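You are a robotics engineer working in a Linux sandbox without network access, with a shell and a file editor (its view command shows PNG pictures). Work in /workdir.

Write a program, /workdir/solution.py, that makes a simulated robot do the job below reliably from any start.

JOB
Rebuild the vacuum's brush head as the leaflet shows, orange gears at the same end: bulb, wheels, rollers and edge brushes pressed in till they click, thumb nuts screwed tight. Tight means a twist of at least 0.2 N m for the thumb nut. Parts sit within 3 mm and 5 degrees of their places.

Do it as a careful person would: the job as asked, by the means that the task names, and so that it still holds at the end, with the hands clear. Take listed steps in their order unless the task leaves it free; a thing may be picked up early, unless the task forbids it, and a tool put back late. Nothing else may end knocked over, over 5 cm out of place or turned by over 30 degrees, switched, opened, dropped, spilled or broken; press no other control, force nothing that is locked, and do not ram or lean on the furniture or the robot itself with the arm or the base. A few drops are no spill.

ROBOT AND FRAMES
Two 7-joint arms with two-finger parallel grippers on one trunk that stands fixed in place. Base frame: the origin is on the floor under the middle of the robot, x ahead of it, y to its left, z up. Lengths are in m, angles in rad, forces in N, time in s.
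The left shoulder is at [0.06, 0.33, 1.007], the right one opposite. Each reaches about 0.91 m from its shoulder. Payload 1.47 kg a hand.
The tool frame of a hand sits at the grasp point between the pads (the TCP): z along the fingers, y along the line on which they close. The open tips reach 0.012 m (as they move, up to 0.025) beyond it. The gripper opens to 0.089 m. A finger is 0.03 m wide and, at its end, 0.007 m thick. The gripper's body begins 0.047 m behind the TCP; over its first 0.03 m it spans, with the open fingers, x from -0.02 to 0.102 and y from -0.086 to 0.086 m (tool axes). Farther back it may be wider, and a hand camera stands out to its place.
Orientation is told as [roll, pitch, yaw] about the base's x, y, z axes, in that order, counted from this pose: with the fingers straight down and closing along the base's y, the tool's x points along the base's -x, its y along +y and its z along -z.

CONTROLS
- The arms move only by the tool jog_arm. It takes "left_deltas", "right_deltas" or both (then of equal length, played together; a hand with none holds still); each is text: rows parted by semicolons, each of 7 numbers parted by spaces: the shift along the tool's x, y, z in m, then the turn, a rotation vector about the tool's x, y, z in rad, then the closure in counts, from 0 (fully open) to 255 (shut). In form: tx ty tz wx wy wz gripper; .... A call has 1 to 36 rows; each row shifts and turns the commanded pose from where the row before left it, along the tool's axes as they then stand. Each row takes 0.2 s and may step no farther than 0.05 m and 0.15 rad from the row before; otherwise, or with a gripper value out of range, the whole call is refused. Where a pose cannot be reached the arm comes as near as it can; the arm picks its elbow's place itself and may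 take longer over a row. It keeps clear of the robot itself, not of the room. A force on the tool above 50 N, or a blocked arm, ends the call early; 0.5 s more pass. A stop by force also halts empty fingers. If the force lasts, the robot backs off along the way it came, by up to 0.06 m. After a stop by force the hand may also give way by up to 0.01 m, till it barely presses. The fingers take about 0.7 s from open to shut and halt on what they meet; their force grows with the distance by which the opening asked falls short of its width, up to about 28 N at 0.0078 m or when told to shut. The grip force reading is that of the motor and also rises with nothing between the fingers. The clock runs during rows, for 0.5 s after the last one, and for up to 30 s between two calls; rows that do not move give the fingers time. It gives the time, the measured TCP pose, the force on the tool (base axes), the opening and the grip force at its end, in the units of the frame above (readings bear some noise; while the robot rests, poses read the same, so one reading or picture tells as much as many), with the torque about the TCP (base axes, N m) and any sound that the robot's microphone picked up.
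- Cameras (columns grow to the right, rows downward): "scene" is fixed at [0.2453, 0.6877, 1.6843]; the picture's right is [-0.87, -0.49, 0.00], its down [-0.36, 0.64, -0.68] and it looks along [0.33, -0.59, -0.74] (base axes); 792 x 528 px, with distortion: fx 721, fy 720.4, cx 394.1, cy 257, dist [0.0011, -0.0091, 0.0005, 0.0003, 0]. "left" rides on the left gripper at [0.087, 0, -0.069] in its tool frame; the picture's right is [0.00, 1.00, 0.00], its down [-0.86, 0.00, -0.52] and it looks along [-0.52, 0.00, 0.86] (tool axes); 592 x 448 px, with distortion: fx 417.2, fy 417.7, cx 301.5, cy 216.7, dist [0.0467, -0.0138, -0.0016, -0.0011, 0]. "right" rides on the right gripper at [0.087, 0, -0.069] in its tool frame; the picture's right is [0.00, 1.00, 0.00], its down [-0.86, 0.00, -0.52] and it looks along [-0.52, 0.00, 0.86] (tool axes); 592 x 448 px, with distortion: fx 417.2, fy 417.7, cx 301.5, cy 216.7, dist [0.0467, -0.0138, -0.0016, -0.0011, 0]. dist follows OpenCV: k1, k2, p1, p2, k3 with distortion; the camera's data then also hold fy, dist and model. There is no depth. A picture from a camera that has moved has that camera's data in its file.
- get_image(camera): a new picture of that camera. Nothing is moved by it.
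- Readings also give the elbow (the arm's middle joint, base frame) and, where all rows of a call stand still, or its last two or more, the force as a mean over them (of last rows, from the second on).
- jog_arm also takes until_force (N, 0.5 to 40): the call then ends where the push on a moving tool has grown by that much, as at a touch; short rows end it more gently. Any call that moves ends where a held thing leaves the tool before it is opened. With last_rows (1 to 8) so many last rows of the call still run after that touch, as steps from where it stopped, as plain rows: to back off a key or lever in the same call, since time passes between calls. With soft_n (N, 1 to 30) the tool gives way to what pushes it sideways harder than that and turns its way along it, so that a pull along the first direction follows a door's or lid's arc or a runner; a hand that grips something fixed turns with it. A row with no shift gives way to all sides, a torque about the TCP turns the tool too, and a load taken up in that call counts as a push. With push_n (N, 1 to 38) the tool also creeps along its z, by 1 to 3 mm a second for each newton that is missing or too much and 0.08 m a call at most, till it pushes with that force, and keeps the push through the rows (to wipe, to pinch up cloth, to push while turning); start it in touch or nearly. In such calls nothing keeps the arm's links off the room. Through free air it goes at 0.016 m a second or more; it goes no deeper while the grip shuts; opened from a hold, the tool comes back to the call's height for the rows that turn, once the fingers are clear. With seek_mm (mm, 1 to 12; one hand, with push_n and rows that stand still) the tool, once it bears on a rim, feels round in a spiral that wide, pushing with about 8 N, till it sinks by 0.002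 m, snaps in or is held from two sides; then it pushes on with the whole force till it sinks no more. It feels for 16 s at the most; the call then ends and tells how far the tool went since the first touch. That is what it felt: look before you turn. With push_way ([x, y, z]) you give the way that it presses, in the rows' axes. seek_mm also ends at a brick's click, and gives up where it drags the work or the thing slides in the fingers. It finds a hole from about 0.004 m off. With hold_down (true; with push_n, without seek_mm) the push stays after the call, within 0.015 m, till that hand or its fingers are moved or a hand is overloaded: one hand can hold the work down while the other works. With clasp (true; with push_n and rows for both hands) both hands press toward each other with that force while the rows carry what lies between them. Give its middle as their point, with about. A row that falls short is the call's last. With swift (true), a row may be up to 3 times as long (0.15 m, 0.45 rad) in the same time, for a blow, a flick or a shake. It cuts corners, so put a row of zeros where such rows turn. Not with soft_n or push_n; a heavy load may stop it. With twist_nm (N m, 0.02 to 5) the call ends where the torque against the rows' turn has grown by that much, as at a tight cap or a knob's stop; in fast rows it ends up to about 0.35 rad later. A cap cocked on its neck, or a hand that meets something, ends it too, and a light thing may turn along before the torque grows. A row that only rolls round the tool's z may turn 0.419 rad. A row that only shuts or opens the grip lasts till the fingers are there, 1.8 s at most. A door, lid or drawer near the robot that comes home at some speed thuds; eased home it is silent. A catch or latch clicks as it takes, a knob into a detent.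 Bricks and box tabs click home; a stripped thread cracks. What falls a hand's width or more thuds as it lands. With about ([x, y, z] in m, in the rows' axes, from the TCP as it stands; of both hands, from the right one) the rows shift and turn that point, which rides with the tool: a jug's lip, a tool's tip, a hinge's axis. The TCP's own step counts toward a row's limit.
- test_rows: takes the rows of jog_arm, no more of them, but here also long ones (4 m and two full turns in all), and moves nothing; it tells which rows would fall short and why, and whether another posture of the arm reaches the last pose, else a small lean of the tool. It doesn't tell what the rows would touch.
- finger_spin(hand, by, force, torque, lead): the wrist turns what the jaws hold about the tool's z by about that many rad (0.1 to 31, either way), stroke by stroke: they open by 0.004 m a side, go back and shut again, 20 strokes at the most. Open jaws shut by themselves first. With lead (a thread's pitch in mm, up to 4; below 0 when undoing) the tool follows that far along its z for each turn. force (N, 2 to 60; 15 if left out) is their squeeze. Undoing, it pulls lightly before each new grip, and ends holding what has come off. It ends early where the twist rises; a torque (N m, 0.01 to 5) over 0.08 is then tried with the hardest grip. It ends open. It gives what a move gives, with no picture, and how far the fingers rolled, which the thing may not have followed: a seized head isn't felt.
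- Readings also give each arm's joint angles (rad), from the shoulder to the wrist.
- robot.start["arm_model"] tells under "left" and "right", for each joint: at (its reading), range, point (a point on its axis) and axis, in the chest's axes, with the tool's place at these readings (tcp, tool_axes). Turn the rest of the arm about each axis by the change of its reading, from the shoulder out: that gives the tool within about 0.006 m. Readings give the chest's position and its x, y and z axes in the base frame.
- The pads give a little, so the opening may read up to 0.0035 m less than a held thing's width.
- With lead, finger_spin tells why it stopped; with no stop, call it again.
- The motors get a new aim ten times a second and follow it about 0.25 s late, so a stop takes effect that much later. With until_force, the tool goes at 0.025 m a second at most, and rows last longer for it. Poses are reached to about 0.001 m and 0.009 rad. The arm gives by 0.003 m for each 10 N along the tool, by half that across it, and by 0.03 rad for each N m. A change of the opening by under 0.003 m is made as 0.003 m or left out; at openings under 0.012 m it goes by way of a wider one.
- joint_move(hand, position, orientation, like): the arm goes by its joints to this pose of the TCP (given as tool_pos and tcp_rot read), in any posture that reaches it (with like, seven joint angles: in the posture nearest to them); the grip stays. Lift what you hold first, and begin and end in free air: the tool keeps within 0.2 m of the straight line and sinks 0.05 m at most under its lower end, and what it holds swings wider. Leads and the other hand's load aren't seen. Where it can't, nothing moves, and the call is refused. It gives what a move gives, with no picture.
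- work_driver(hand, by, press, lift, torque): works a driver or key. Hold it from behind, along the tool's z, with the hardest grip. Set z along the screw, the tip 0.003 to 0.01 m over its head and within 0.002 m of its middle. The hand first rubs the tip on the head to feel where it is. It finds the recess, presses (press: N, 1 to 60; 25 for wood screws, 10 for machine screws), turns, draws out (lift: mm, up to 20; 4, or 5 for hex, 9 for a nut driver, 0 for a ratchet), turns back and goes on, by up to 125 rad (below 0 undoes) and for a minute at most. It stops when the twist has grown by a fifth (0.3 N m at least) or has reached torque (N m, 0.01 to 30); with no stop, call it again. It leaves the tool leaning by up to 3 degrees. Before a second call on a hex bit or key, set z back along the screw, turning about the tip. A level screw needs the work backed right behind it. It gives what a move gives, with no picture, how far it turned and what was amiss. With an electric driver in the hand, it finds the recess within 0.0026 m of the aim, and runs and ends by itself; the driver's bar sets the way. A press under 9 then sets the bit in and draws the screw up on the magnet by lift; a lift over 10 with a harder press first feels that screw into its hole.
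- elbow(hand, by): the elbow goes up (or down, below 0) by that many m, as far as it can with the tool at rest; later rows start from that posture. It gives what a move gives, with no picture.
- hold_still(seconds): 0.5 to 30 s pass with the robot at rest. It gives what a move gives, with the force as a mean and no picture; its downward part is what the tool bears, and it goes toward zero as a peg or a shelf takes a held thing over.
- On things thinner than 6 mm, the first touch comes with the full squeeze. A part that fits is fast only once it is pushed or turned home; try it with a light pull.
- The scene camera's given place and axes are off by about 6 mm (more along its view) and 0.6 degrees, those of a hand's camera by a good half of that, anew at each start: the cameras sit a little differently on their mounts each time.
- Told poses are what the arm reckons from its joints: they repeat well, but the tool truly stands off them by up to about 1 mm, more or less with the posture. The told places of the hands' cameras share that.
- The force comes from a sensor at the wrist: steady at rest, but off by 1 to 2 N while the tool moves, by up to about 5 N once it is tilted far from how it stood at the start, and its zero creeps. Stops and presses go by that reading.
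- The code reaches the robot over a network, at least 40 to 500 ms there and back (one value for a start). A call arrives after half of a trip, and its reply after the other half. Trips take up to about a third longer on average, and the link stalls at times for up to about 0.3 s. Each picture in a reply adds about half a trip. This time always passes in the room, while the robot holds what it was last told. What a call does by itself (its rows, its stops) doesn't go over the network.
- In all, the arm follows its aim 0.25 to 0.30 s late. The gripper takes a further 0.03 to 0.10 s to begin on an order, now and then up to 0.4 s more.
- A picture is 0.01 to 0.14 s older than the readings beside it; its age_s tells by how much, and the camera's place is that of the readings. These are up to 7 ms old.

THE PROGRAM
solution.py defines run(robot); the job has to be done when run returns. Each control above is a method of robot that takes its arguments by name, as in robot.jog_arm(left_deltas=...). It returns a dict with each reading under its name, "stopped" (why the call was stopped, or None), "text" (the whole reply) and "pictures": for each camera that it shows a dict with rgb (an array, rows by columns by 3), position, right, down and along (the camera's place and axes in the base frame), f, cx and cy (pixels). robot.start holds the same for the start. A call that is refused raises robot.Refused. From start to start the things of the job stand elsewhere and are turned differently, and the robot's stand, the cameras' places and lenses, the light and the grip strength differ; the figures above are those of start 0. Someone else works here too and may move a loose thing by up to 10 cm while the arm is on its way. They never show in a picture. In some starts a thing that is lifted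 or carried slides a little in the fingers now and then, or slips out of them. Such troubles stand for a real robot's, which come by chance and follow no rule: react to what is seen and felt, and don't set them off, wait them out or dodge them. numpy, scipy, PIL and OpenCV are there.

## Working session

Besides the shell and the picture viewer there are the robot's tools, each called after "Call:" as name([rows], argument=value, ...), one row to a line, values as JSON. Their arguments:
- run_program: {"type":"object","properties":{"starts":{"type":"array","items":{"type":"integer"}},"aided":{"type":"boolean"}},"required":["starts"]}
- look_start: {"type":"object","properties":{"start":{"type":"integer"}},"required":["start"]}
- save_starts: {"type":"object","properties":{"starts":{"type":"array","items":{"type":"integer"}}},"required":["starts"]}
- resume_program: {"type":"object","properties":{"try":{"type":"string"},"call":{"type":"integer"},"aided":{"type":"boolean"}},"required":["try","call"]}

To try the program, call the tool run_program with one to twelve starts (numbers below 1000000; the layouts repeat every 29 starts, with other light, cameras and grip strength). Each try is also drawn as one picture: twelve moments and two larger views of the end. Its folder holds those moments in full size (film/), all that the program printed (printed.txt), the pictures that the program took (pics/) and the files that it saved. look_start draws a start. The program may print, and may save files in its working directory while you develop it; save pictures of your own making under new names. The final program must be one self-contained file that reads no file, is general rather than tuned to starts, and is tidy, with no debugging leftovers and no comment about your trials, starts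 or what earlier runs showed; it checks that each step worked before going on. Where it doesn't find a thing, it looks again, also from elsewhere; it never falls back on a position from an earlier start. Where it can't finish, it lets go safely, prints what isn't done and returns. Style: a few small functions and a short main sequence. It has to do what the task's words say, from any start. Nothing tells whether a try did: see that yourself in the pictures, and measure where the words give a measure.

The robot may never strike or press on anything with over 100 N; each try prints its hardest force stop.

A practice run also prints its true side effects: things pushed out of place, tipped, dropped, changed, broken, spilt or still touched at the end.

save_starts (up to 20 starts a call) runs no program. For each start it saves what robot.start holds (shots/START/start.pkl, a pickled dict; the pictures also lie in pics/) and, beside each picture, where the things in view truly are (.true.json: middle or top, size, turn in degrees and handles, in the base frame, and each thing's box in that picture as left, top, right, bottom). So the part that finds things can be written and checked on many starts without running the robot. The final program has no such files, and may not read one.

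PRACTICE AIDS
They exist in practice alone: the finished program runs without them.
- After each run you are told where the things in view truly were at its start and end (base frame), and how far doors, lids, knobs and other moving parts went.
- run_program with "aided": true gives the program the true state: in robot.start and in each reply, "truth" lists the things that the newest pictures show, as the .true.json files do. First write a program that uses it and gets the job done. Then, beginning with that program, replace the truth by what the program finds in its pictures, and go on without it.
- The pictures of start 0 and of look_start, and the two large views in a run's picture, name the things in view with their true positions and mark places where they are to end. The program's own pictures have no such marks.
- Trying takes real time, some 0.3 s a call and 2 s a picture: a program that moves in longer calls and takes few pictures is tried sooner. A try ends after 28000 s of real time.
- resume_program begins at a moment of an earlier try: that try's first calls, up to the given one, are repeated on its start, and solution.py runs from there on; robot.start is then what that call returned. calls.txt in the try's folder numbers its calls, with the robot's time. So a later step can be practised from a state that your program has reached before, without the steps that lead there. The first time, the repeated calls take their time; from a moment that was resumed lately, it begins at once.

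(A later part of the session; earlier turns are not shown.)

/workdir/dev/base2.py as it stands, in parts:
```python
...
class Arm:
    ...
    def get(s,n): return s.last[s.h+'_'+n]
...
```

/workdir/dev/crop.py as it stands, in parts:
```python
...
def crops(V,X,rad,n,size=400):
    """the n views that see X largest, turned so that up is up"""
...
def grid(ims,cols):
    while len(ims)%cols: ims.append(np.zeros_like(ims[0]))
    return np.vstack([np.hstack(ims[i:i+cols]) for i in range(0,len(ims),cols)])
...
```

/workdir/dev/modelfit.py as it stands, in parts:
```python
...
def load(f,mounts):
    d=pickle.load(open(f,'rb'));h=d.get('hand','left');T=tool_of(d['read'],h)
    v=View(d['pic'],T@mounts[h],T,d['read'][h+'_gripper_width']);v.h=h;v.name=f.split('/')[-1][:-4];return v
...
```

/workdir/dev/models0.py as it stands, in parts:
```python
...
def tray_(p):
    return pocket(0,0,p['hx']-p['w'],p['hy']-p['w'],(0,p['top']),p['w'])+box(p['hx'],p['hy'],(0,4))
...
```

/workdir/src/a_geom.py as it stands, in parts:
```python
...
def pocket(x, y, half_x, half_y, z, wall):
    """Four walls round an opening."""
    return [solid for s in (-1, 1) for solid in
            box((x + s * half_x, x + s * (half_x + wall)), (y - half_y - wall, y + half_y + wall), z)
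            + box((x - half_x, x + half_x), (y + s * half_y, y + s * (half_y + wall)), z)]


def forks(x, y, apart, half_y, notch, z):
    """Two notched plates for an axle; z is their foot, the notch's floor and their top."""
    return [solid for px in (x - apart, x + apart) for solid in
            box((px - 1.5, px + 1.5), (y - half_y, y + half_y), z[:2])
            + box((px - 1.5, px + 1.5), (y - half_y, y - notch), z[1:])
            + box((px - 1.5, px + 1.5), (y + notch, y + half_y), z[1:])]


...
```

View /workdir/start0/pics/000_scene.png

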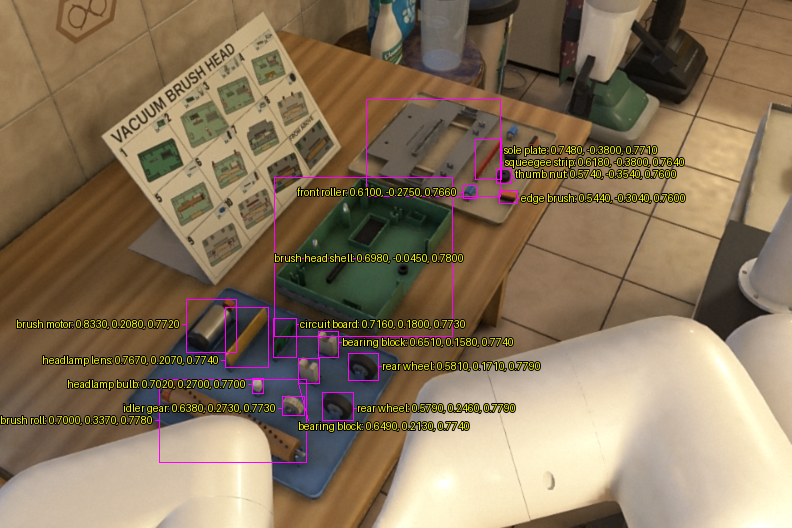

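View /workdir/view/a.png

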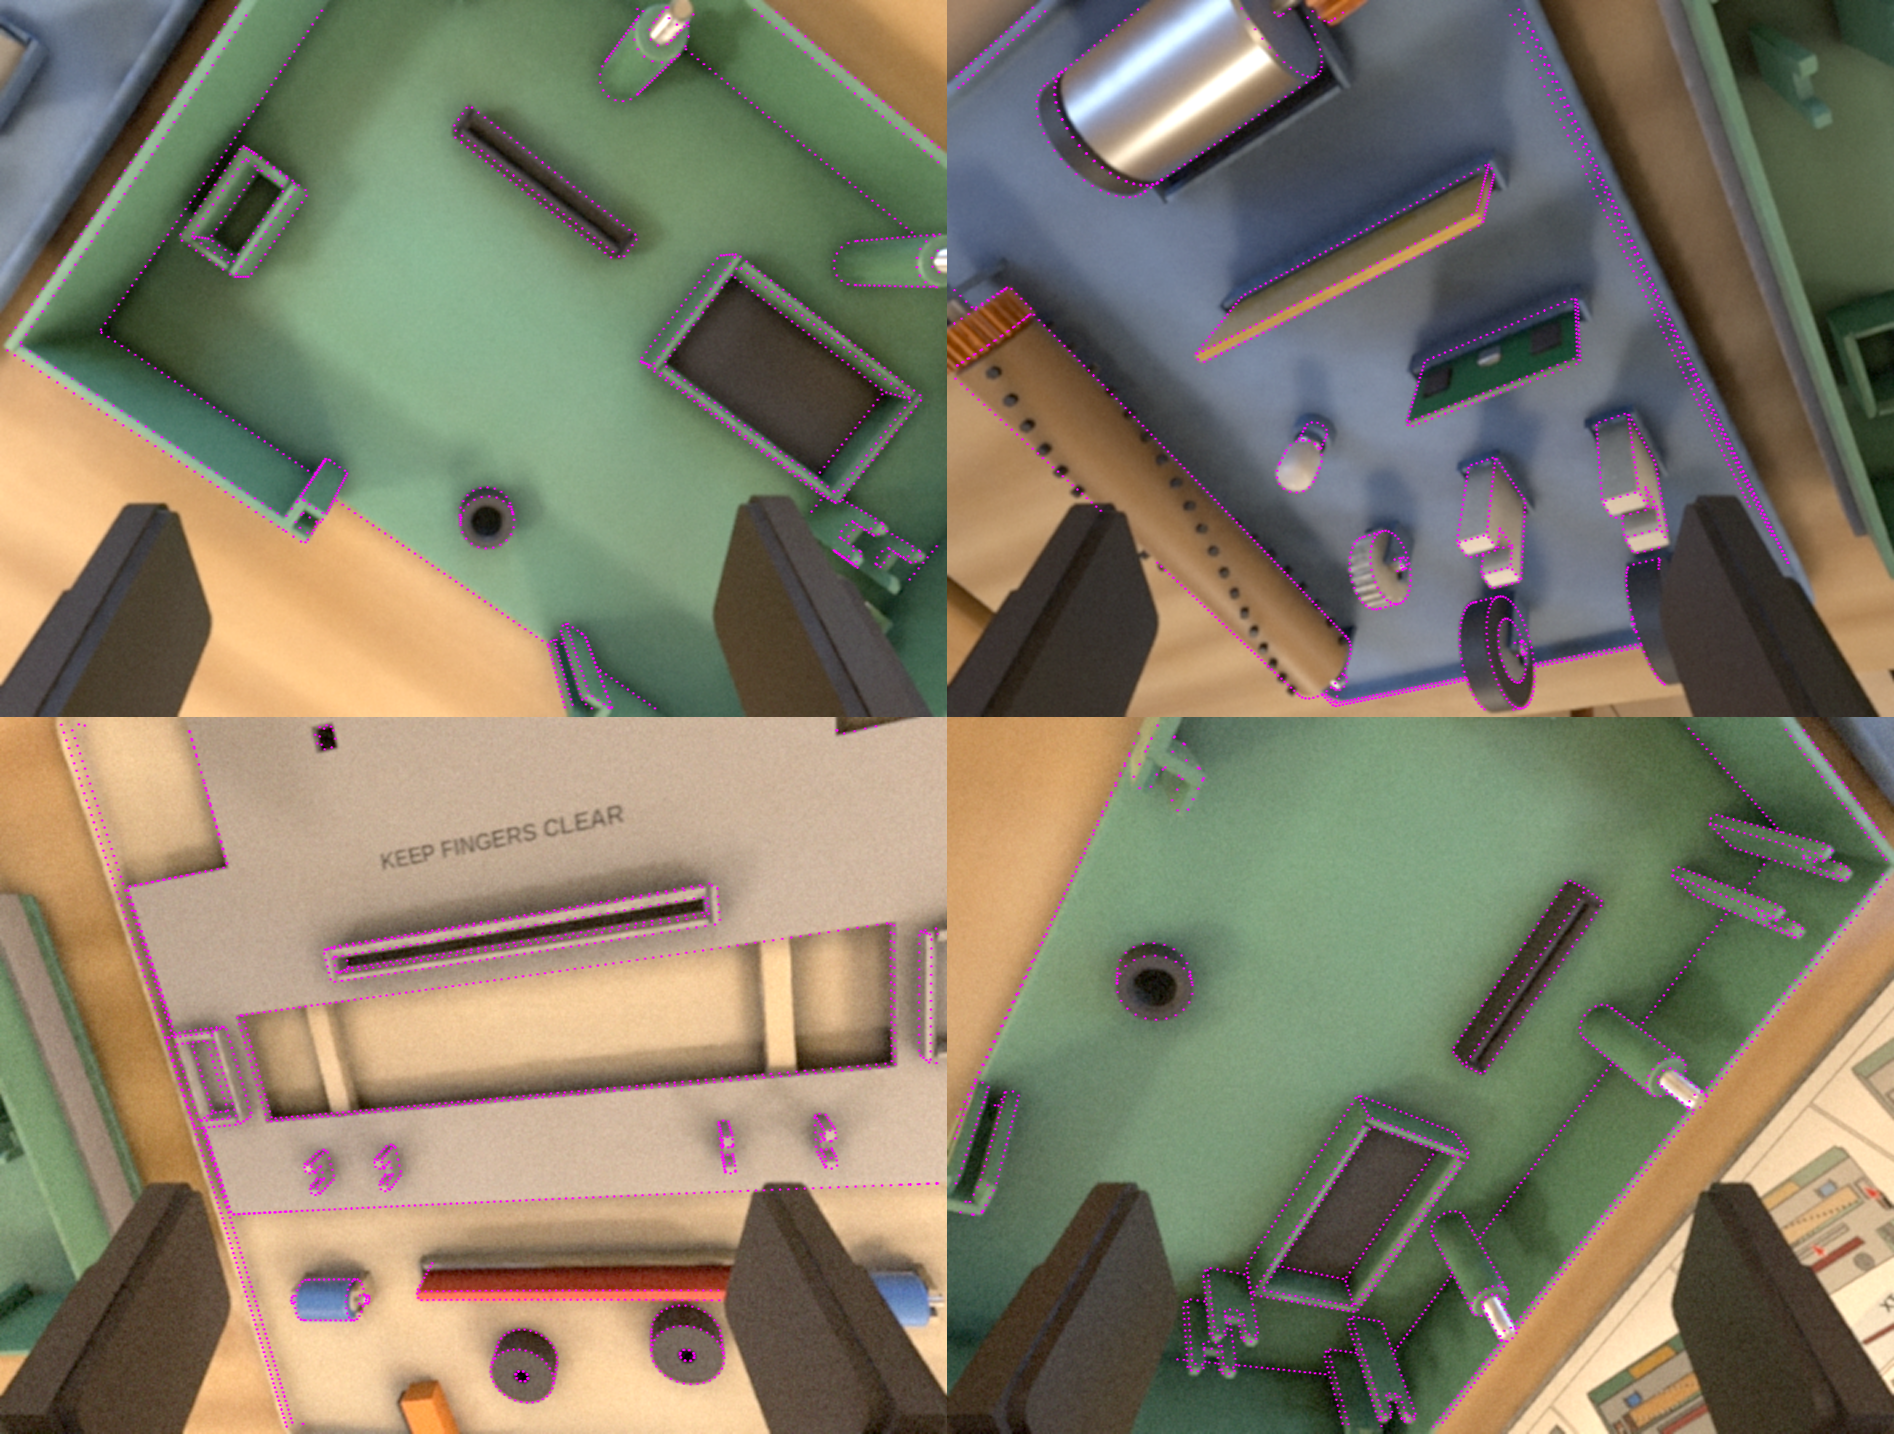

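```bash
cd /workdir; cat dev/mf1.py dev/modelfit.py dev/cam.py dev/crop.py dev/mont.py dev/ex3.py; ls runs/006_start0 | head -30; ls runs/006_start0/film; cat shots/0/pics/*scene*.true.json | head -60
```

```text
exec(open('dev/modelfit.py').read())
SC=np.r_[[MM]*3,[1e-3]*3]
M0={'left':np.array([3.7,-4,0.6,1.2,1.9,12.2]),'right':np.array([1.26,1.29,-1.74,.43,-2.26,.64])}
def B(x,y,z,yaw): return at(x*1e3,y*1e3,z*1e3,yaw)
G=dict(shell=(shell_,dict(SHELL0)),plate=(plate_,dict(PLATE0)),blue=(tray_,dict(BLUE0)),grey=(tray_,dict(GREY0)),**{k:(f,dict(p)) for k,(f,p) in PARTS0.items()})
O=[('shell','shl',B(.6985,-.0445,.75,-89.4)),('shell','shr',B(.6985,-.0445,.75,-89.4)),('blue','blue',B(.703,.252,.75,-88)),('grey','grey',B(.69,-.38,.75,-90)),('plate','grey',B(.748,-.38,.762,-90)),
('board','blue',B(.716,.18,.773,-88)),('lens','blue',B(.767,.207,.774,-88)),('block','blue',B(.649,.213,.774,-88)),('block','blue',B(.651,.158,.774,-88)),('bulb','blue',B(.702,.27,.77,-88)),('idler','blue',B(.638,.273,.773,-88)),
('wheel','blue',B(.579,.246,.779,-88)),('wheel','blue',B(.581,.171,.779,-88)),('motor','blue',B(.8326,.219,.772,-88)),('roll','blue',B(.70,.337,.778,2)),
('squeegee','grey',B(.618,-.38,.7645,-90)),('roller','grey',B(.61,-.275,.766,-90)),('roller','grey',B(.61,-.485,.766,-90)),('nut','grey',B(.574,-.354,.7603,0)),('nut','grey',B(.586,-.419,.7603,0)),('brush','grey',B(.56,-.475,.7635,0))]
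mounts={h:MOUNT@nudge(M0[h]*SC) for h in M0}
V=[load(f,mounts) for g in('blue','sh','grey') for f in sorted(glob.glob(f'runs/006_start0/{g}*.pkl'))]
E_=np.zeros((len(V),6))
# parameter index
idx={};n=0
def add(k,m):
    global n;idx[k]=np.arange(n,n+m);n+=m
for h in M0: add(h,6)
for i in range(len(V)): add(('v',i),6)
for i in range(len(O)): add(('o',i),6)
for g in G: add(('g',g),len(G[g][1]))
O=[list(o) for o in O];G0=copy.deepcopy({g:G[g][1] for g in G})
for it,reach in enumerate([5,4,3,2.5,2,2,2]):
    S={g:Shape(f(p),2.5) for g,(f,p) in G.items()}
    SP={g:[Shape(f({**p,k:p[k]+0.01}),2.5) for k in p] for g,(f,p) in G.items()}
    H=np.zeros((n,n));b=np.zeros(n);st={}
    for vi,v in enumerate(V):
        v.camera=nudge_cam=v.tool@nudge(E_[vi]*SC)@mounts[v.h]
        items=[(oi,o) for oi,o in enumerate(O) if v.name.startswith(o[1])]
        for oi,(g,_,P) in items:
            pts,nr=v.outline(S[g],P,[(S[o[0]],o[2]) for oj,o in items if oj!=oi])
            if len(pts)<5: continue
            L=inv(v.camera)@P;eye=inv(L)[:3,3];uv=v.pixels(carry(L,pts))
            off,cl=v.nearest_edges(uv,nr,reach);w=cl/(1+(off/(reach*0.35))**2)**2*0.1
            st.setdefault(g,[]).append((off,cl))
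            d=lambda L2,q=pts:((v.pixels(carry(L2,q))-uv)*nr).sum(1)/0.01
            I=np.eye(6)*SC*0.01
            J=[d(inv(v.camera@nudge(e))@P) for e in I]+[d(inv(v.tool@nudge(E_[vi]*SC+e)@mounts[v.h])@P) for e in I]+[d(L@nudge(e)) for e in I]
            base=S[g].outline(eye)[:,:3]
            from scipy.spatial import cKDTree
            for sp in SP[g]:
                q=sp.outline(eye)[:,:3];dd,jj=cKDTree(q).query(pts);q=np.where((dd<0.1*MM)[:,None],q[jj],pts)
                J.append(d(L,q))
            J=np.array(J).T;ii=np.r_[idx[v.h],idx[('v',vi)],idx[('o',oi)],idx[('g',g)]]
            H[np.ix_(ii,ii)]+=J.T@(J*w[:,None]);b[ii]+=J.T@(w*off)
    pr=np.full(n,1e-3)
    for vi in range(len(V)):
        s=1/np.r_[[.25]*3,[.6]*3]**2;pr[idx[('v',vi)]]=s;b[idx[('v',vi)]]-=s*E_[vi]
    for oi,o in enumerate(O): pr[idx[('o',oi)]]=[.3,.3,.3,.01,.01,.002] if o[0] not in('shell','blue','grey','plate') else [.1,.1,1e4 if o[0]!='plate' else .1,1e3,1e3,.01]
    for g in G:
        pr[idx[('g',g)]]=1.5;b[idx[('g',g)]]-=0.5*(np.array(list(G[g][1].values()))-list(G0[g].values()))
    x=np.linalg.solve(H+np.diag(pr),b)
    for h in M0: mounts[h]=mounts[h]@nudge(x[idx[h]]*SC)
    for vi in range(len(V)): E_[vi]+=x[idx[('v',vi)]]
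    for oi,o in enumerate(O): o[2]=o[2]@nudge(x[idx[('o',oi)]]*SC)
    for g in G:
        for k,dx in zip(list(G[g][1]),x[idx[('g',g)]]): G[g][1][k]+=dx
    print(it,{g:round(float(np.average(np.abs(np.concatenate([a for a,c in s])),weights=np.concatenate([c for a,c in s]))),2) for g,s in st.items()},flush=True)
for h in M0: print(h,steps(inv(MOUNT)@mounts[h])/SC)
print('view err',E_.std(0))
for g in G: print(g,' '.join('%s=%.2f'%kv for kv in G[g][1].items()))
for g,w,P in O:
    ref=O[2][2] if w=='blue' and g!='blue' else O[3][2] if w=='grey' and g!='grey' else np.eye(4)
    s=steps(inv(ref)@P);print(g,s[:3]*1e3,np.degrees(s[3:]))
pickle.dump((mounts,E_,O,{g:G[g][1] for g in G}),open('dev/mf1.pkl','wb'))
ims=[]
for nm in('shl07','blue09','grey10','shr11'):
    v=[v for v in V if v.name==nm][0];ims.append(overlay(v,[(S[o[0]],o[2]) for o in O if nm.startswith(o[1])],1.6))
cv2.imwrite('view/a.png',np.vstack([np.hstack(ims[:2]),np.hstack(ims[2:])]))
import sys,glob,pickle,copy
exec(open('src/a_geom.py').read());exec(open('src/c_view.py').read());exec(open('dev/models0.py').read())
np.set_printoptions(precision=2,suppress=True,linewidth=200)
def tool_of(read,h):
    T=np.eye(4);T[:3,:3]=Rotation.from_euler('xyz',read[h+'_tcp_rot']).as_matrix();T=T@DOWN;T[:3,3]=read[h+'_tool_pos'];return T
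def load(f,mounts):
    d=pickle.load(open(f,'rb'));h=d.get('hand','left');T=tool_of(d['read'],h)
    v=View(d['pic'],T@mounts[h],T,d['read'][h+'_gripper_width']);v.h=h;v.name=f.split('/')[-1][:-4];return v
def overlay(v,items,sc=2):
    im=v.rgb.astype(np.float32);im=(255*(im/np.percentile(im,99.5)).clip(0,1)**0.7).astype(np.uint8)
    im=cv2.resize(im[...,::-1],None,fx=sc,fy=sc,interpolation=cv2.INTER_CUBIC)
    for i,(s,P) in enumerate(items):
        pts,n=v.outline(s,P,items[:i]+items[i+1:])
        for u in (v.pixels(carry(inv(v.camera)@P,pts))+0.5)*sc-0.5: cv2.circle(im,(int(u[0]*16),int(u[1]*16)),10,(255,0,255),-1,cv2.LINE_AA,4)
    return im
import numpy as np, cv2, json, pickle
def camof(p):
    R=np.array([p['right'],p['down'],p['along']],float)
    K=np.array([[p['f'],0,p['cx']],[0,p.get('fy',p['f']),p['cy']],[0,0,1.]])
    return np.array(p['position'],float),R,K,np.array(p.get('dist',[0]*5),float)
def ray(p,uv):
    o,R,K,d=camof(p)
    n=cv2.undistortPoints(np.array(uv,float).reshape(-1,1,2),K,d).reshape(-1,2)
    v=np.c_[n,np.ones(len(n))]@R
    return o,v
def onz(p,uv,z):
    o,v=ray(p,uv)
    return o+v*((z-o[2])/v[:,2])[:,None]
def proj(p,X):
    o,R,K,d=camof(p)
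    Y=(np.array(X,float).reshape(-1,3)-o)@R.T
    return cv2.projectPoints(Y,np.zeros(3),np.zeros(3),K,d)[0].reshape(-1,2)
import sys,pickle,numpy as np,cv2
sys.path.insert(0,'dev')
from cam import *
def frame(x,y,deg,z=0.75):
    a=np.radians(deg);return np.array([x,y,z]),np.array([[np.cos(a),-np.sin(a),0],[np.sin(a),np.cos(a),0],[0,0,1]])
def bright(im):
    im=im.astype(np.float32);im=im/np.percentile(im,99.5);return (255*im.clip(0,1)**0.7).astype(np.uint8)
def crops(V,X,rad,n,size=400):
    """the n views that see X largest, turned so that up is up"""
    C=[]
    for k,p in V.items():
        uv=proj(p,[X,X+np.array([0,0,0.01])]);d=(X-p['position'])@p['along']
        if d<0.05 or not(30<uv[0,0]<560 and 30<uv[0,1]<420) or (uv[0,1]>290 and not 160<uv[0,0]<430): continue
        C.append((d,k,uv))
    out=[]
    for d,k,uv in sorted(C,key=lambda c:c[0])[:n]:
        up=uv[1]-uv[0];ang=np.degrees(np.arctan2(up[0],-up[1]))
        M=cv2.getRotationMatrix2D(tuple(uv[0]),ang,size/(2*rad*417/d));M[:,2]+=size/2-uv[0]
        im=bright(cv2.warpAffine(V[k]['rgb'],M,(size,size),flags=cv2.INTER_CUBIC))[...,::-1].copy()
        cv2.putText(im,k,(3,12),0,0.45,(0,255,255),1);out.append((im,k,M))
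    return out
def grid(ims,cols):
    while len(ims)%cols: ims.append(np.zeros_like(ims[0]))
    return np.vstack([np.hstack(ims[i:i+cols]) for i in range(0,len(ims),cols)])
def ortho(V,F,x0,x1,y0,y1,z,s=4):
    xs,ys=np.meshgrid(np.arange(x0,x1,1/s),np.arange(y1,y0,-1/s))
    X=np.c_[xs.ravel(),ys.ravel(),np.full(xs.size,z)]*1e-3@F[1].T+F[0]
    S=[]
    for k,p in V.items():
        o,R,K,d=camof(p);Y=(X-o)@R.T;n=Y[:,:2]/Y[:,2:];r2=(n**2).sum(1,keepdims=True)
        m=n*(1+d[0]*r2+d[1]*r2**2)+np.c_[2*d[2]*n[:,0]*n[:,1]+d[3]*(r2[:,0]+2*n[:,0]**2),d[2]*(r2[:,0]+2*n[:,1]**2)+2*d[3]*n[:,0]*n[:,1]]
        uv=(m*[K[0,0],K[1,1]]+K[:2,2]).astype(np.float32).reshape(*xs.shape,2)
        ok=(uv[...,0]>0)&(uv[...,0]<591)&(uv[...,1]>0)&(uv[...,1]<447)&~((uv[...,1]>300)&((uv[...,0]<150)|(uv[...,0]>430)))&(Y[:,2]>0.03).reshape(xs.shape)&(r2<1.2).reshape(xs.shape)
        if ok.mean()<0.02: continue
        im=cv2.remap(p['rgb'],uv[...,0],uv[...,1],cv2.INTER_CUBIC).astype(np.float32);im[~ok]=np.nan;S.append(im)
    im=bright(np.nan_to_num(np.nanmean(S,0)))[...,::-1].copy()
    for x in range(int(np.ceil(x0/10))*10,int(x1),10):
        u=int((x-x0)*s);cv2.line(im,(u,0),(u,6),(0,255,255));cv2.putText(im,str(x),(u-10,17),0,0.33,(0,255,255),1)
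    for y in range(int(np.ceil(y0/10))*10,int(y1),10):
        v=int((y1-y)*s);cv2.line(im,(0,v),(6,v),(0,255,255));cv2.putText(im,str(y),(8,v+4),0,0.33,(0,255,255),1)
        for x in range(int(np.ceil(x0/10))*10,int(x1),10): im[min(v,im.shape[0]-1),int((x-x0)*s)]=(0,0,255)
    cv2.putText(im,'z=%g'%z,(30,im.shape[0]-5),0,0.5,(255,255,255),1)
    return im
import sys,cv2,numpy as np
# mont.py out cols scale rot files...
out,cols,sc,rot=sys.argv[1],int(sys.argv[2]),float(sys.argv[3]),int(sys.argv[4])
ims=[]
for f in sys.argv[5:]:
    im=cv2.imread(f)
    if rot: im=im[::-1,::-1]
    im=cv2.resize(im,None,fx=sc,fy=sc,interpolation=cv2.INTER_CUBIC if sc>1 else cv2.INTER_AREA)
    im=(255*(im/255.)**0.75).astype(np.uint8).copy()
    cv2.putText(im,f.split('/')[-1][:-4],(4,14),0,0.5,(0,255,255),1)
    ims.append(im)
h=max(i.shape[0] for i in ims);w=max(i.shape[1] for i in ims)
rows=(len(ims)+cols-1)//cols
W=np.zeros((rows*h,cols*w,3),np.uint8)
for i,im in enumerate(ims): W[i//cols*h:i//cols*h+im.shape[0],i%cols*w:i%cols*w+im.shape[1]]=im
cv2.imwrite(out,W)
def survey(a,name,centre,half,n,rng):
    P=[]
    while len(P)<n:
        T=np.array([*(centre+rng.uniform(-1,1,2)*half),0.77]);d=rng.uniform(0.16,0.3)
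        yaw=rng.uniform(0,2*np.pi);R=hand_rot(yaw,rng.uniform(-0.5,0.5,2))
        p,R=a.viewpose(T,d,R);c=p+R@CAM_AT
        v=(T-c)/d
        if p[2]<0.86 or c[2]<0.88 or v[2]>-0.62 or max(p[0],c[0])>0.84 or not a.solve(p,R)[1]: continue
        P.append((a.yaw(p,R)[0],p,R))
    P.sort(key=lambda x:x[0])
    for i,(y,p,R) in enumerate(P):
        a.go((p,R));a.by(np.zeros(3));a.show(name+str(i));a.shot('%s%02d'%(name,i))
def drag(a,p,yaw,w,d):
    R=hand_rot(yaw);p=np.array(p)
    a.go((p+[0,0,0.1],R));a.grip(w);a.go((p+[0,0,0.02],R));a.go((p,R),until_force=4);a.show('down');a.shot(a.h+'drag%d'%(p[2]*1000))
    a.grip(0);a.show('shut')
    for i in range(3): a.by(np.array(d)/3,until_force=20);a.show('drag')
    a.by([0,0,0.004],until_force=20);a.show('lift');a.by([0,0,-0.004],until_force=20)
    a.grip(w);a.by([0,0,0.1])
def run(robot):
    rng=np.random.default_rng(1)
    L=Arm(robot,'left');R=Arm(robot,'right');A=hand_rot(np.pi)
    L.home([0.45,0.45,1.0],A);R.home([0.45,-0.45,1.0],A)
    survey(L,'blue',np.array([0.70,0.25]),np.array([0.13,0.08]),22,rng)
    survey(L,'shl',np.array([0.70,-0.03]),np.array([0.06,0.10]),14,rng)
    L.go(([0.45,0.45,1.0],A))
    survey(R,'shr',np.array([0.70,-0.07]),np.array([0.06,0.10]),16,rng)
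    survey(R,'grey',np.array([0.69,-0.38]),np.array([0.12,0.11]),22,rng)
    R.go(([0.45,-0.45,1.0],A))
    drag(L,[0.541,0.29,0.7805],np.pi/2,0.02,[-0.024,0,0])
    L.go(([0.45,0.45,1.0],A))
    drag(R,[0.526,-0.40,0.7805],np.pi/2,0.02,[-0.024,0,0])
    drag(R,[0.606,-0.135,0.805],np.pi/2,0.02,[-0.024,0,0])
blue00.pkl
blue00.png
blue01.pkl
blue01.png
blue02.pkl
blue02.png
blue03.pkl
blue03.png
blue04.pkl
blue04.png
blue05.pkl
blue05.png
blue06.pkl
blue06.png
blue07.pkl
blue07.png
blue08.pkl
blue08.png
blue09.pkl
blue09.png
blue10.pkl
blue10.png
blue11.pkl
blue11.png
blue12.pkl
blue12.png
blue13.pkl
blue13.png
blue14.pkl
blue14.png
00_0s.png
01_19s.png
02_39s.png
03_56s.png
04_74s.png
05_101s.png
06_121s.png
07_155s.png
08_184s.png
09_218s.png
10_274s.png
11_318s.png
{"time_s": 0.0, "things": [{"name": "brush head shell", "centre": [0.698, -0.045, 0.78], "size": [0.288, 0.19, 0.06], "yaw": -89.0, "tilt": 0, "foot_top_z": [0.75, 0.809], "box": [274, 177, 452, 336]}, {"name": "brush roll", "centre": [0.7, 0.337, 0.778], "size": [0.247, 0.036, 0.036], "yaw": 2.0, "tilt": 11, "foot_top_z": [0.757, 0.799], "box": [159, 379, 306, 462]}, {"name": "brush motor", "centre": [0.833, 0.208, 0.772], "size": [0.092, 0.036, 0.036], "yaw": -88.0, "tilt": 11, "foot_top_z": [0.75, 0.793], "box": [186, 299, 236, 352]}, {"name": "idler gear", "centre": [0.638, 0.273, 0.773], "size": [0.024, 0.03, 0.03], "yaw": -88.0, "tilt": 11, "foot_top_z": [0.755, 0.791], "box": [282, 396, 304, 415]}, {"name": "circuit board", "centre": [0.716, 0.18, 0.773], "size": [0.06, 0.006, 0.038], "yaw": -88.0, "tilt": 0, "foot_top_z": [0.754, 0.792], "box": [273, 318, 296, 357]}, {"name": "headlamp lens", "centre": [0.767, 0.207, 0.774], "size": [0.103, 0.003, 0.04], "yaw": -88.0, "tilt": 0, "foot_top_z": [0.754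, 0.794], "box": [225, 307, 268, 367]}, {"name": "sole plate", "centre": [0.748, -0.38, 0.771], "size": [0.28, 0.19, 0.018], "yaw": -90.0, "tilt": 0, "foot_top_z": [0.762, 0.779], "box": [366, 99, 500, 196]}, {"name": "squeegee strip", "centre": [0.618, -0.38, 0.764], "size": [0.12, 0.004, 0.021], "yaw": -90.0, "tilt": 0, "foot_top_z": [0.754, 0.775], "box": [475, 139, 501, 179]}, {"name": "bearing block", "centre": [0.649, 0.213, 0.774], "size": [0.012, 0.026, 0.04], "yaw": -88.0, "tilt": 0, "foot_top_z": [0.754, 0.794], "box": [298, 358, 319, 383]}, {"name": "bearing block", "centre": [0.651, 0.158, 0.774], "size": [0.012, 0.026, 0.04], "yaw": -88.0, "tilt": 0, "foot_top_z": [0.754, 0.794], "box": [318, 331, 338, 357]}, {"name": "headlamp bulb", "centre": [0.702, 0.27, 0.77], "size": [0.014, 0.014, 0.032], "yaw": -88.0, "tilt": 0, "foot_top_z": [0.754, 0.786], "box": [252, 378, 263, 393]}, {"name": "rear wheel", "centre": [0.579, 0.246, 0.779], "size": [0.026, 0.046, 0.046], "yaw": -88.0, "tilt": 11, "foot_top_z": [0.752, 0.806], "box": [322, 392, 353, 420]}, {"name": "front roller", "centre": [0.61, -0.275, 0.766], "size": [0.036, 0.017, 0.017], "yaw": -90.0, "tilt": 11, "foot_top_z": [0.756, 0.776], "box": [463, 185, 476, 198]}, {"name": "edge brush", "centre": [0.544, -0.304, 0.76], "size": [0.012, 0.03, 0.019], "yaw": 98.0, "tilt": 90, "foot_top_z": [0.754, 0.766], "box": [499, 190, 517, 203]}, {"name": "thumb nut", "centre": [0.574, -0.354, 0.76], "size": [0.026, 0.025, 0.013], "yaw": -24.0, "tilt": 0, "foot_top_z": [0.754, 0.767], "box": [496, 169, 511, 183]}, {"name": "rear wheel", "centre": [0.581, 0.171, 0.779], "size": [0.026, 0.046, 0.046], "yaw": -88.0, "tilt": 11, "foot_top_z": [0.752, 0.806], "box": [348, 353, 378, 380]}]}
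```

```bash
cd /workdir; cat > /tmp/c1.py <<'E'
import sys,pickle,numpy as np,cv2
sys.path.insert(0,'dev')
from crop import *
V=pickle.load(open('dev/views0.pkl','rb'))
print(type(V),list(V)[:3])
m,E,O,G=pickle.load(open('dev/mf1.pkl','rb'))
for g in G: print(g,' '.join('%s=%.2f'%kv for kv in G[g].items()))
ims=[]
for g,w,P in O:
    if g in('board','motor','idler','roller','squeegee','bulb'):
        if g=='roller' and P[1,3]<-0.4: continue
        VV={k:v for k,v in V.items() if k.startswith(w)}
        c=crops(VV,P[:3,3]-[0,0,0.005],{'board':.045,'motor':.06,'squeegee':.07}.get(g,.028),5,300)
        ims+=[x[0] for x in c]+[np.zeros((300,300,3),np.uint8)]*(5-len(c))
cv2.imwrite('view/a.png',grid(ims,5))
E
python3 /tmp/c1.py
```

```text
<class 'dict'> ['blue00', 'blue01', 'blue02']
shell sx=140.06 sy=94.93 floor=4.37 top=44.25 wall=3.07 gate=46.41 chx=55.07 chy=-84.79 by=85.07 b0=4.89 b1=19.55 bx=119.01 bY=-33.08 bhx=6.98 bhy=14.01 btop=19.87 pw=2.64 wx=115.05 wy=66.91 wa=9.47 wh=7.77 wn=3.25 wz1=39.42 wz2=48.32 boss=43.86 bossr=7.30 stx=50.00 sty=72.89 stud=58.42 studr=3.22 mx=50.08 my=25.88 mhx=36.26 mhy=19.26 mtop=17.96 cx=-49.98 cy=29.91 chx2=33.23 chy2=4.27 ctop=14.94 lx=0.04 ly=-69.08 lr=8.87 ltop=13.60 ix=101.93 iy=-1.21 ia=7.53 ih=7.70 iz1=22.02 iz2=31.65 in=3.25
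plate t=3.15 sx=140.39 sy=95.53 w0=-54.80 w1=-11.16 cy=41.29 cx=97.28 hx=50.04 hy=73.19 hh=3.23 wx=110.81 bx=127.04 by=-33.16 bhx=7.11 bhy=15.64 btop=12.20 pw=2.90 rx=75.05 ry=-74.98 ra=14.50 rh=6.36 rn=2.77 rz1=10.44 rz2=16.58 qy=3.00 qhx=60.76 qhy=2.71 qtop=13.02
blue hx=125.16 hy=164.96 w=2.44 top=10.45
grey hx=149.55 hy=161.05 w=3.73 top=10.70
board hx=29.69 hy=0.98 hz=18.07
lens hx=50.95 hy=1.70 hz=19.56
squeegee hx=59.59 hy=1.96 hz=10.47
block hx=6.12 hy=13.13 nz=10.19 n=4.80
bulb z0=0.86 r=7.28 b=4.68
idler h=5.27 r=15.13 ah=11.66 ar=2.38
wheel h=6.55 r=22.23 ah=12.68 ar=2.55 hr=12.77
roller h=11.82 r=8.20 ah=17.74 ar=1.60
motor cap=-27.31 r=18.16 e=34.53 g0=45.44 g1=55.94 gr=9.60
roll b0=-107.98 g0=97.47 g1=108.71 r=16.24 gr=16.97 ar=3.70
nut h=5.93 r=13.02 hr=2.58
brush hx=5.54 hy=14.56 z=6.03 bx=3.77 by=12.62
```

View /workdir/view/a.png

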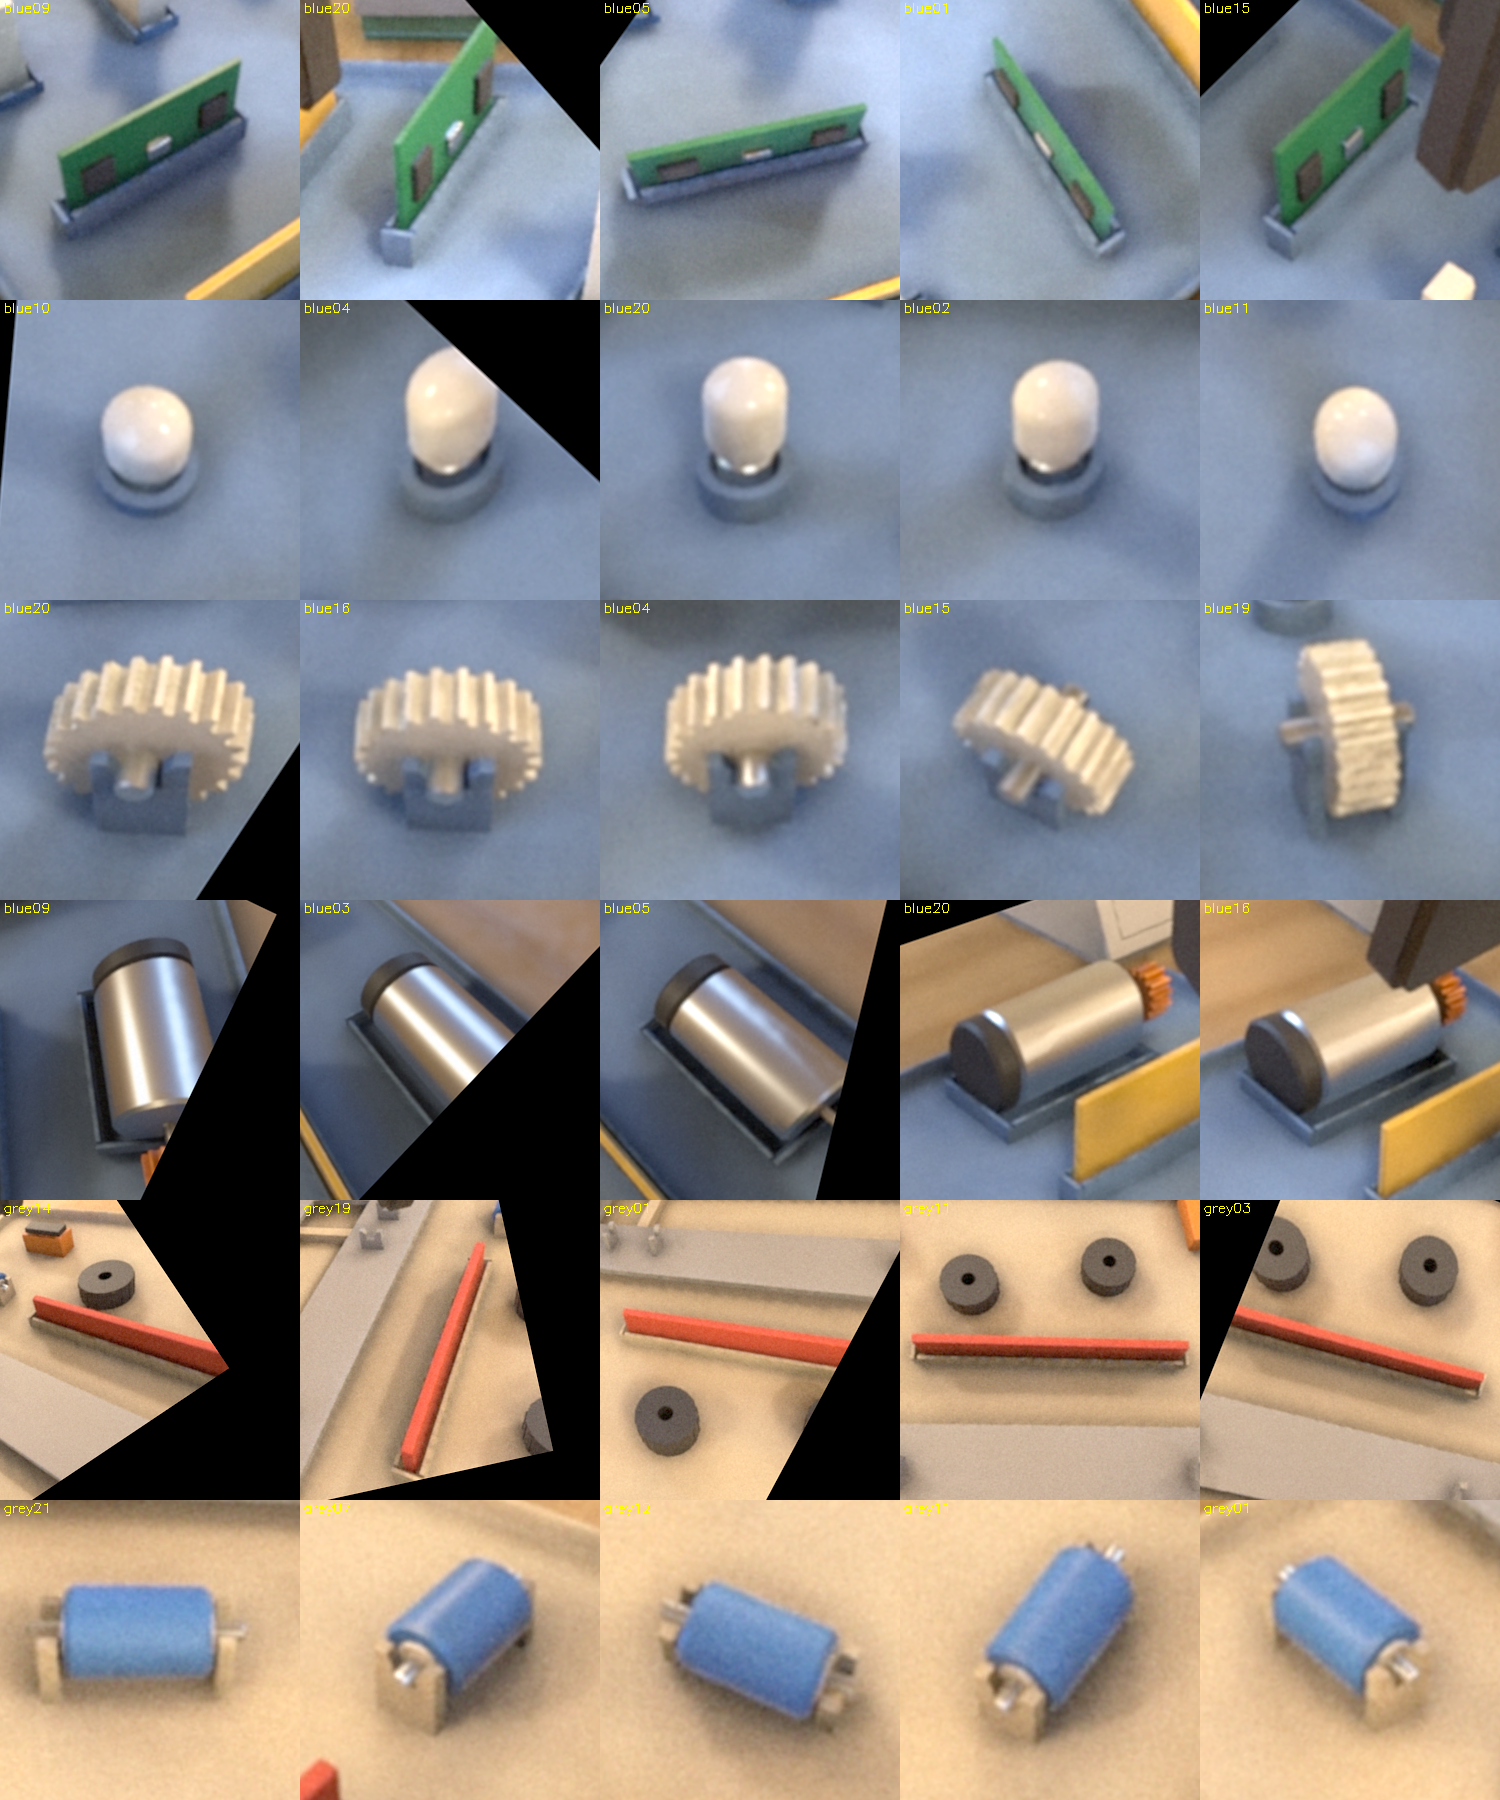

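```bash
cd /workdir; cat > dev/models1.py <<'E'
def blue_(p):
    s=tray_(p);w=p['pw'];Zs=(4,p['pt'])
    s+=pocket(72.5,10,p['bdx'],p['bdy'],Zs,w)+pocket(47.5,62,p['lx'],p['ly'],Zs,w)+pocket(38.5,128.5,p['mx'],p['my'],Zs,w)
    for x in(37.5,92.5): s+=pocket(x,-55,p['kx'],p['ky'],Zs,w)
    s+=rod(Z,(4,p['ut']),p['ur'],(-17.5,0,0))
    s+=forks(-22.5,-65,p['ia'],p['ih'],3.2,(4,p['i1'],p['i2']))
    for x in(2.5,77.5): s+=forks(x,-125,p['wa'],p['wh'],3.2,(4,p['w1'],p['w2']))
    for g in(-1,1):
        y=(g*(p['ra']-p['rt']),g*(p['ra']+p['rt']))
        s+=box((-85-p['rh'],-85+p['rh']),y,(4,p['r1']))+box((-85-p['rh'],-85-p['rn']),y,(p['r1'],p['r2']))+box((-85+p['rh'],-85+p['rn']),y,(p['r1'],p['r2']))
    return s
BLUE1=dict(hx=125,hy=165,w=3,top=10.4,pw=2.5,pt=12,bdx=31,bdy=1.8,lx=52.3,ly=2.4,mx=36,my=19,kx=7,ky=14,ut=10,ur=8.5,ia=7.5,ih=7.7,i1=20.5,i2=27,wa=9.5,wh=7.7,w1=26.3,w2=33,ra=116,rt=1.5,rh=9,rn=4.5,r1=24,r2=32)
def grey_(p):
    s=tray_(p)+pocket(0,-71,p['qx'],p['qy'],(4,p['pt']),p['pw'])
    for g in(-1,1):
        s+=forks(g*105,-78.5,p['ra'],p['rh'],2.7,(4,p['r1'],p['r2']))
        s+=box((g*(p['ax']-p['aw']),g*(p['ax']+p['aw'])),(p['a0'],p['a1']),(4,p['at']))
    return s
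GREY1=dict(hx=150,hy=161,w=3,top=10.5,pw=2.5,pt=12,qx=61,qy=2.8,ra=14.5,rh=6.4,r1=13.6,r2=19,ax=80,aw=4,a0=-25,a1=145,at=12)
def board_(p):
    return box(p['hx'],p['hy'],p['hz'])+sum([box((g*p['c0'],g*p['c1']),(-p['hy'],-p['cy']),(p['z0'],p['z1'])) for g in(-1,1)],[])
BOARD1=dict(hx=30,hy=0.9,hz=18.7,c0=14,c1=25,cy=2.7,z0=-6,z1=6)
E
sed -e "s#^SC=#exec(open('dev/models1.py').read());PARTS0['board']=(board_,BOARD1)\nSC=#" -e "s#blue=(tray_,dict(BLUE0)),grey=(tray_,dict(GREY0))#blue=(blue_,dict(BLUE1)),grey=(grey_,dict(GREY1))#" -e "s#dev/mf1.pkl#dev/mf2.pkl#" -e "s#'shl07','blue09','grey10','shr11'#'blue20','blue09','grey10','grey14'#" -e "s#for g in('blue','sh','grey')#for g in('blue','grey')#" dev/mf1.py > dev/mf2.py; time python3 dev/mf2.py | tail -42
```

```text
5 {'blue': 0.73, 'board': 0.53, 'block': 0.51, 'bulb': 0.39, 'idler': 0.72, 'wheel': 0.62, 'roll': 0.57, 'lens': 0.49, 'motor': 0.67, 'grey': 0.68, 'plate': 0.52, 'squeegee': 0.38, 'roller': 0.8, 'nut': 0.34, 'brush': 0.56}
6 {'blue': 0.72, 'board': 0.53, 'block': 0.51, 'bulb': 0.39, 'idler': 0.7, 'wheel': 0.62, 'roll': 0.57, 'lens': 0.49, 'motor': 0.67, 'grey': 0.65, 'plate': 0.52, 'squeegee': 0.38, 'roller': 0.78, 'nut': 0.34, 'brush': 0.57}
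left [ 3.81 -3.67 -0.15  0.82  1.99 10.69]
right [ 1.16  1.25 -1.87  0.6  -1.66 -0.05]
view err [0.07 0.08 0.06 0.1  0.08 0.07]
shell sx=140.00 sy=95.00 floor=3.50 top=43.50 wall=3.00 gate=47.00 chx=55.00 chy=-85.00 by=85.00 b0=5.00 b1=20.00 bx=119.00 bY=-32.00 bhx=7.50 bhy=14.50 btop=19.00 pw=2.30 wx=115.00 wy=67.50 wa=9.50 wh=7.50 wn=3.50 wz1=38.00 wz2=47.00 boss=43.50 bossr=6.50 stx=50.00 sty=73.00 stud=59.50 studr=2.80 mx=50.00 my=26.00 mhx=36.00 mhy=19.50 mtop=18.00 cx=-50.00 cy=30.00 chx2=33.50 chy2=4.20 ctop=14.00 lx=0.00 ly=-68.00 lr=9.00 ltop=13.00 ix=101.50 iy=-1.50 ia=8.00 ih=7.50 iz1=22.00 iz2=31.00 in=3.50
plate t=3.15 sx=140.43 sy=95.60 w0=-54.78 w1=-11.12 cy=41.35 cx=97.29 hx=50.06 hy=73.24 hh=3.23 wx=110.85 bx=127.07 by=-33.12 bhx=7.11 bhy=15.63 btop=12.26 pw=2.91 rx=75.07 ry=-74.98 ra=14.51 rh=6.36 rn=2.77 rz1=10.46 rz2=16.62 qy=3.04 qhx=60.77 qhy=2.71 qtop=13.03
blue hx=124.84 hy=164.78 w=2.41 top=10.82 pw=2.87 pt=12.43 bdx=30.60 bdy=1.35 lx=51.97 ly=1.99 mx=35.02 my=18.74 kx=6.53 ky=13.51 ut=11.36 ur=8.89 ia=7.45 ih=7.42 i1=20.53 i2=26.41 wa=9.38 wh=7.64 w1=26.24 w2=32.63 ra=115.76 rt=1.46 rh=8.14 rn=4.77 r1=24.03 r2=32.24
grey hx=149.54 hy=161.86 w=3.27 top=10.88 pw=1.89 pt=12.24 qx=61.64 qy=3.00 ra=14.37 rh=5.25 r1=13.70 r2=18.85 ax=80.08 aw=4.11 a0=-25.00 a1=145.00 at=11.63
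board hx=29.64 hy=0.99 hz=18.29 c0=15.16 c1=24.75 cy=2.75 z0=-6.91 z1=7.39
lens hx=50.93 hy=1.70 hz=19.89
squeegee hx=59.61 hy=1.96 hz=10.48
block hx=6.15 hy=13.16 nz=10.26 n=4.80
bulb z0=0.95 r=7.28 b=5.21
idler h=5.24 r=15.23 ah=11.71 ar=2.44
wheel h=6.53 r=22.23 ah=12.65 ar=2.62 hr=12.76
roller h=11.84 r=8.16 ah=17.75 ar=1.60
motor cap=-27.33 r=18.15 e=34.55 g0=45.41 g1=55.91 gr=9.64
roll b0=-107.93 g0=97.44 g1=108.66 r=16.23 gr=16.98 ar=3.68
nut h=5.93 r=13.02 hr=2.58
brush hx=5.55 hy=14.56 z=6.04 bx=3.77 by=12.61
shell [698.5 -44.5 750. ] [  0.    0.  -89.4]
shell [698.5 -44.5 750. ] [  0.    0.  -89.4]
blue [703.23 252.22 750.  ] [ -0.    -0.   -87.96]
grey [ 689.96 -380.33  750.  ] [ -0.     0.   -90.05]
plate [-0.07 58.26 12.48] [0.   0.   0.01]
board [72.45  9.88 23.47] [-0.7  -0.03  0.03]
lens [47.45 61.97 24.15] [ 0.09 -0.08  0.02]
block [ 37.5  -55.07  24.1 ] [-0.01 -0.16 -0.08]
block [ 92.58 -55.07  24.13] [-0.05 -0.33 -0.19]
bulb [-17.51  -0.09  20.25] [-0.1  -0.03 -0.08]
idler [-22.52 -64.54  22.95] [-0.   -0.07 -0.31]
wheel [   2.58 -124.59   28.83] [-0.   -0.71  0.08]
wheel [  77.45 -124.64   28.96] [-0.   -0.15  0.19]
motor [ 38.47 128.51  21.5 ] [-0.   -0.33  0.01]
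roll [-84.93  -0.21  27.8 ] [-0.07  0.07 90.03]
squeegee [ -0.02 -71.73  13.94] [-0.11 -0.1  -0.01]
roller [-104.8   -79.45   15.8 ] [ 0.   -0.02 -0.3 ]
roller [104.99 -79.52  15.54] [ 0.    0.2  -0.32]
nut [ -26.05 -115.8    10.63] [ 0.15  0.08 90.05]
nut [  40.05 -103.76   10.63] [-0.09 -0.1  90.05]
brush [  95.11 -129.73   12.82] [-0.18 -0.12 89.58]
real	2m1.871s
user	2m37.411s
sys	0m0.731s
```

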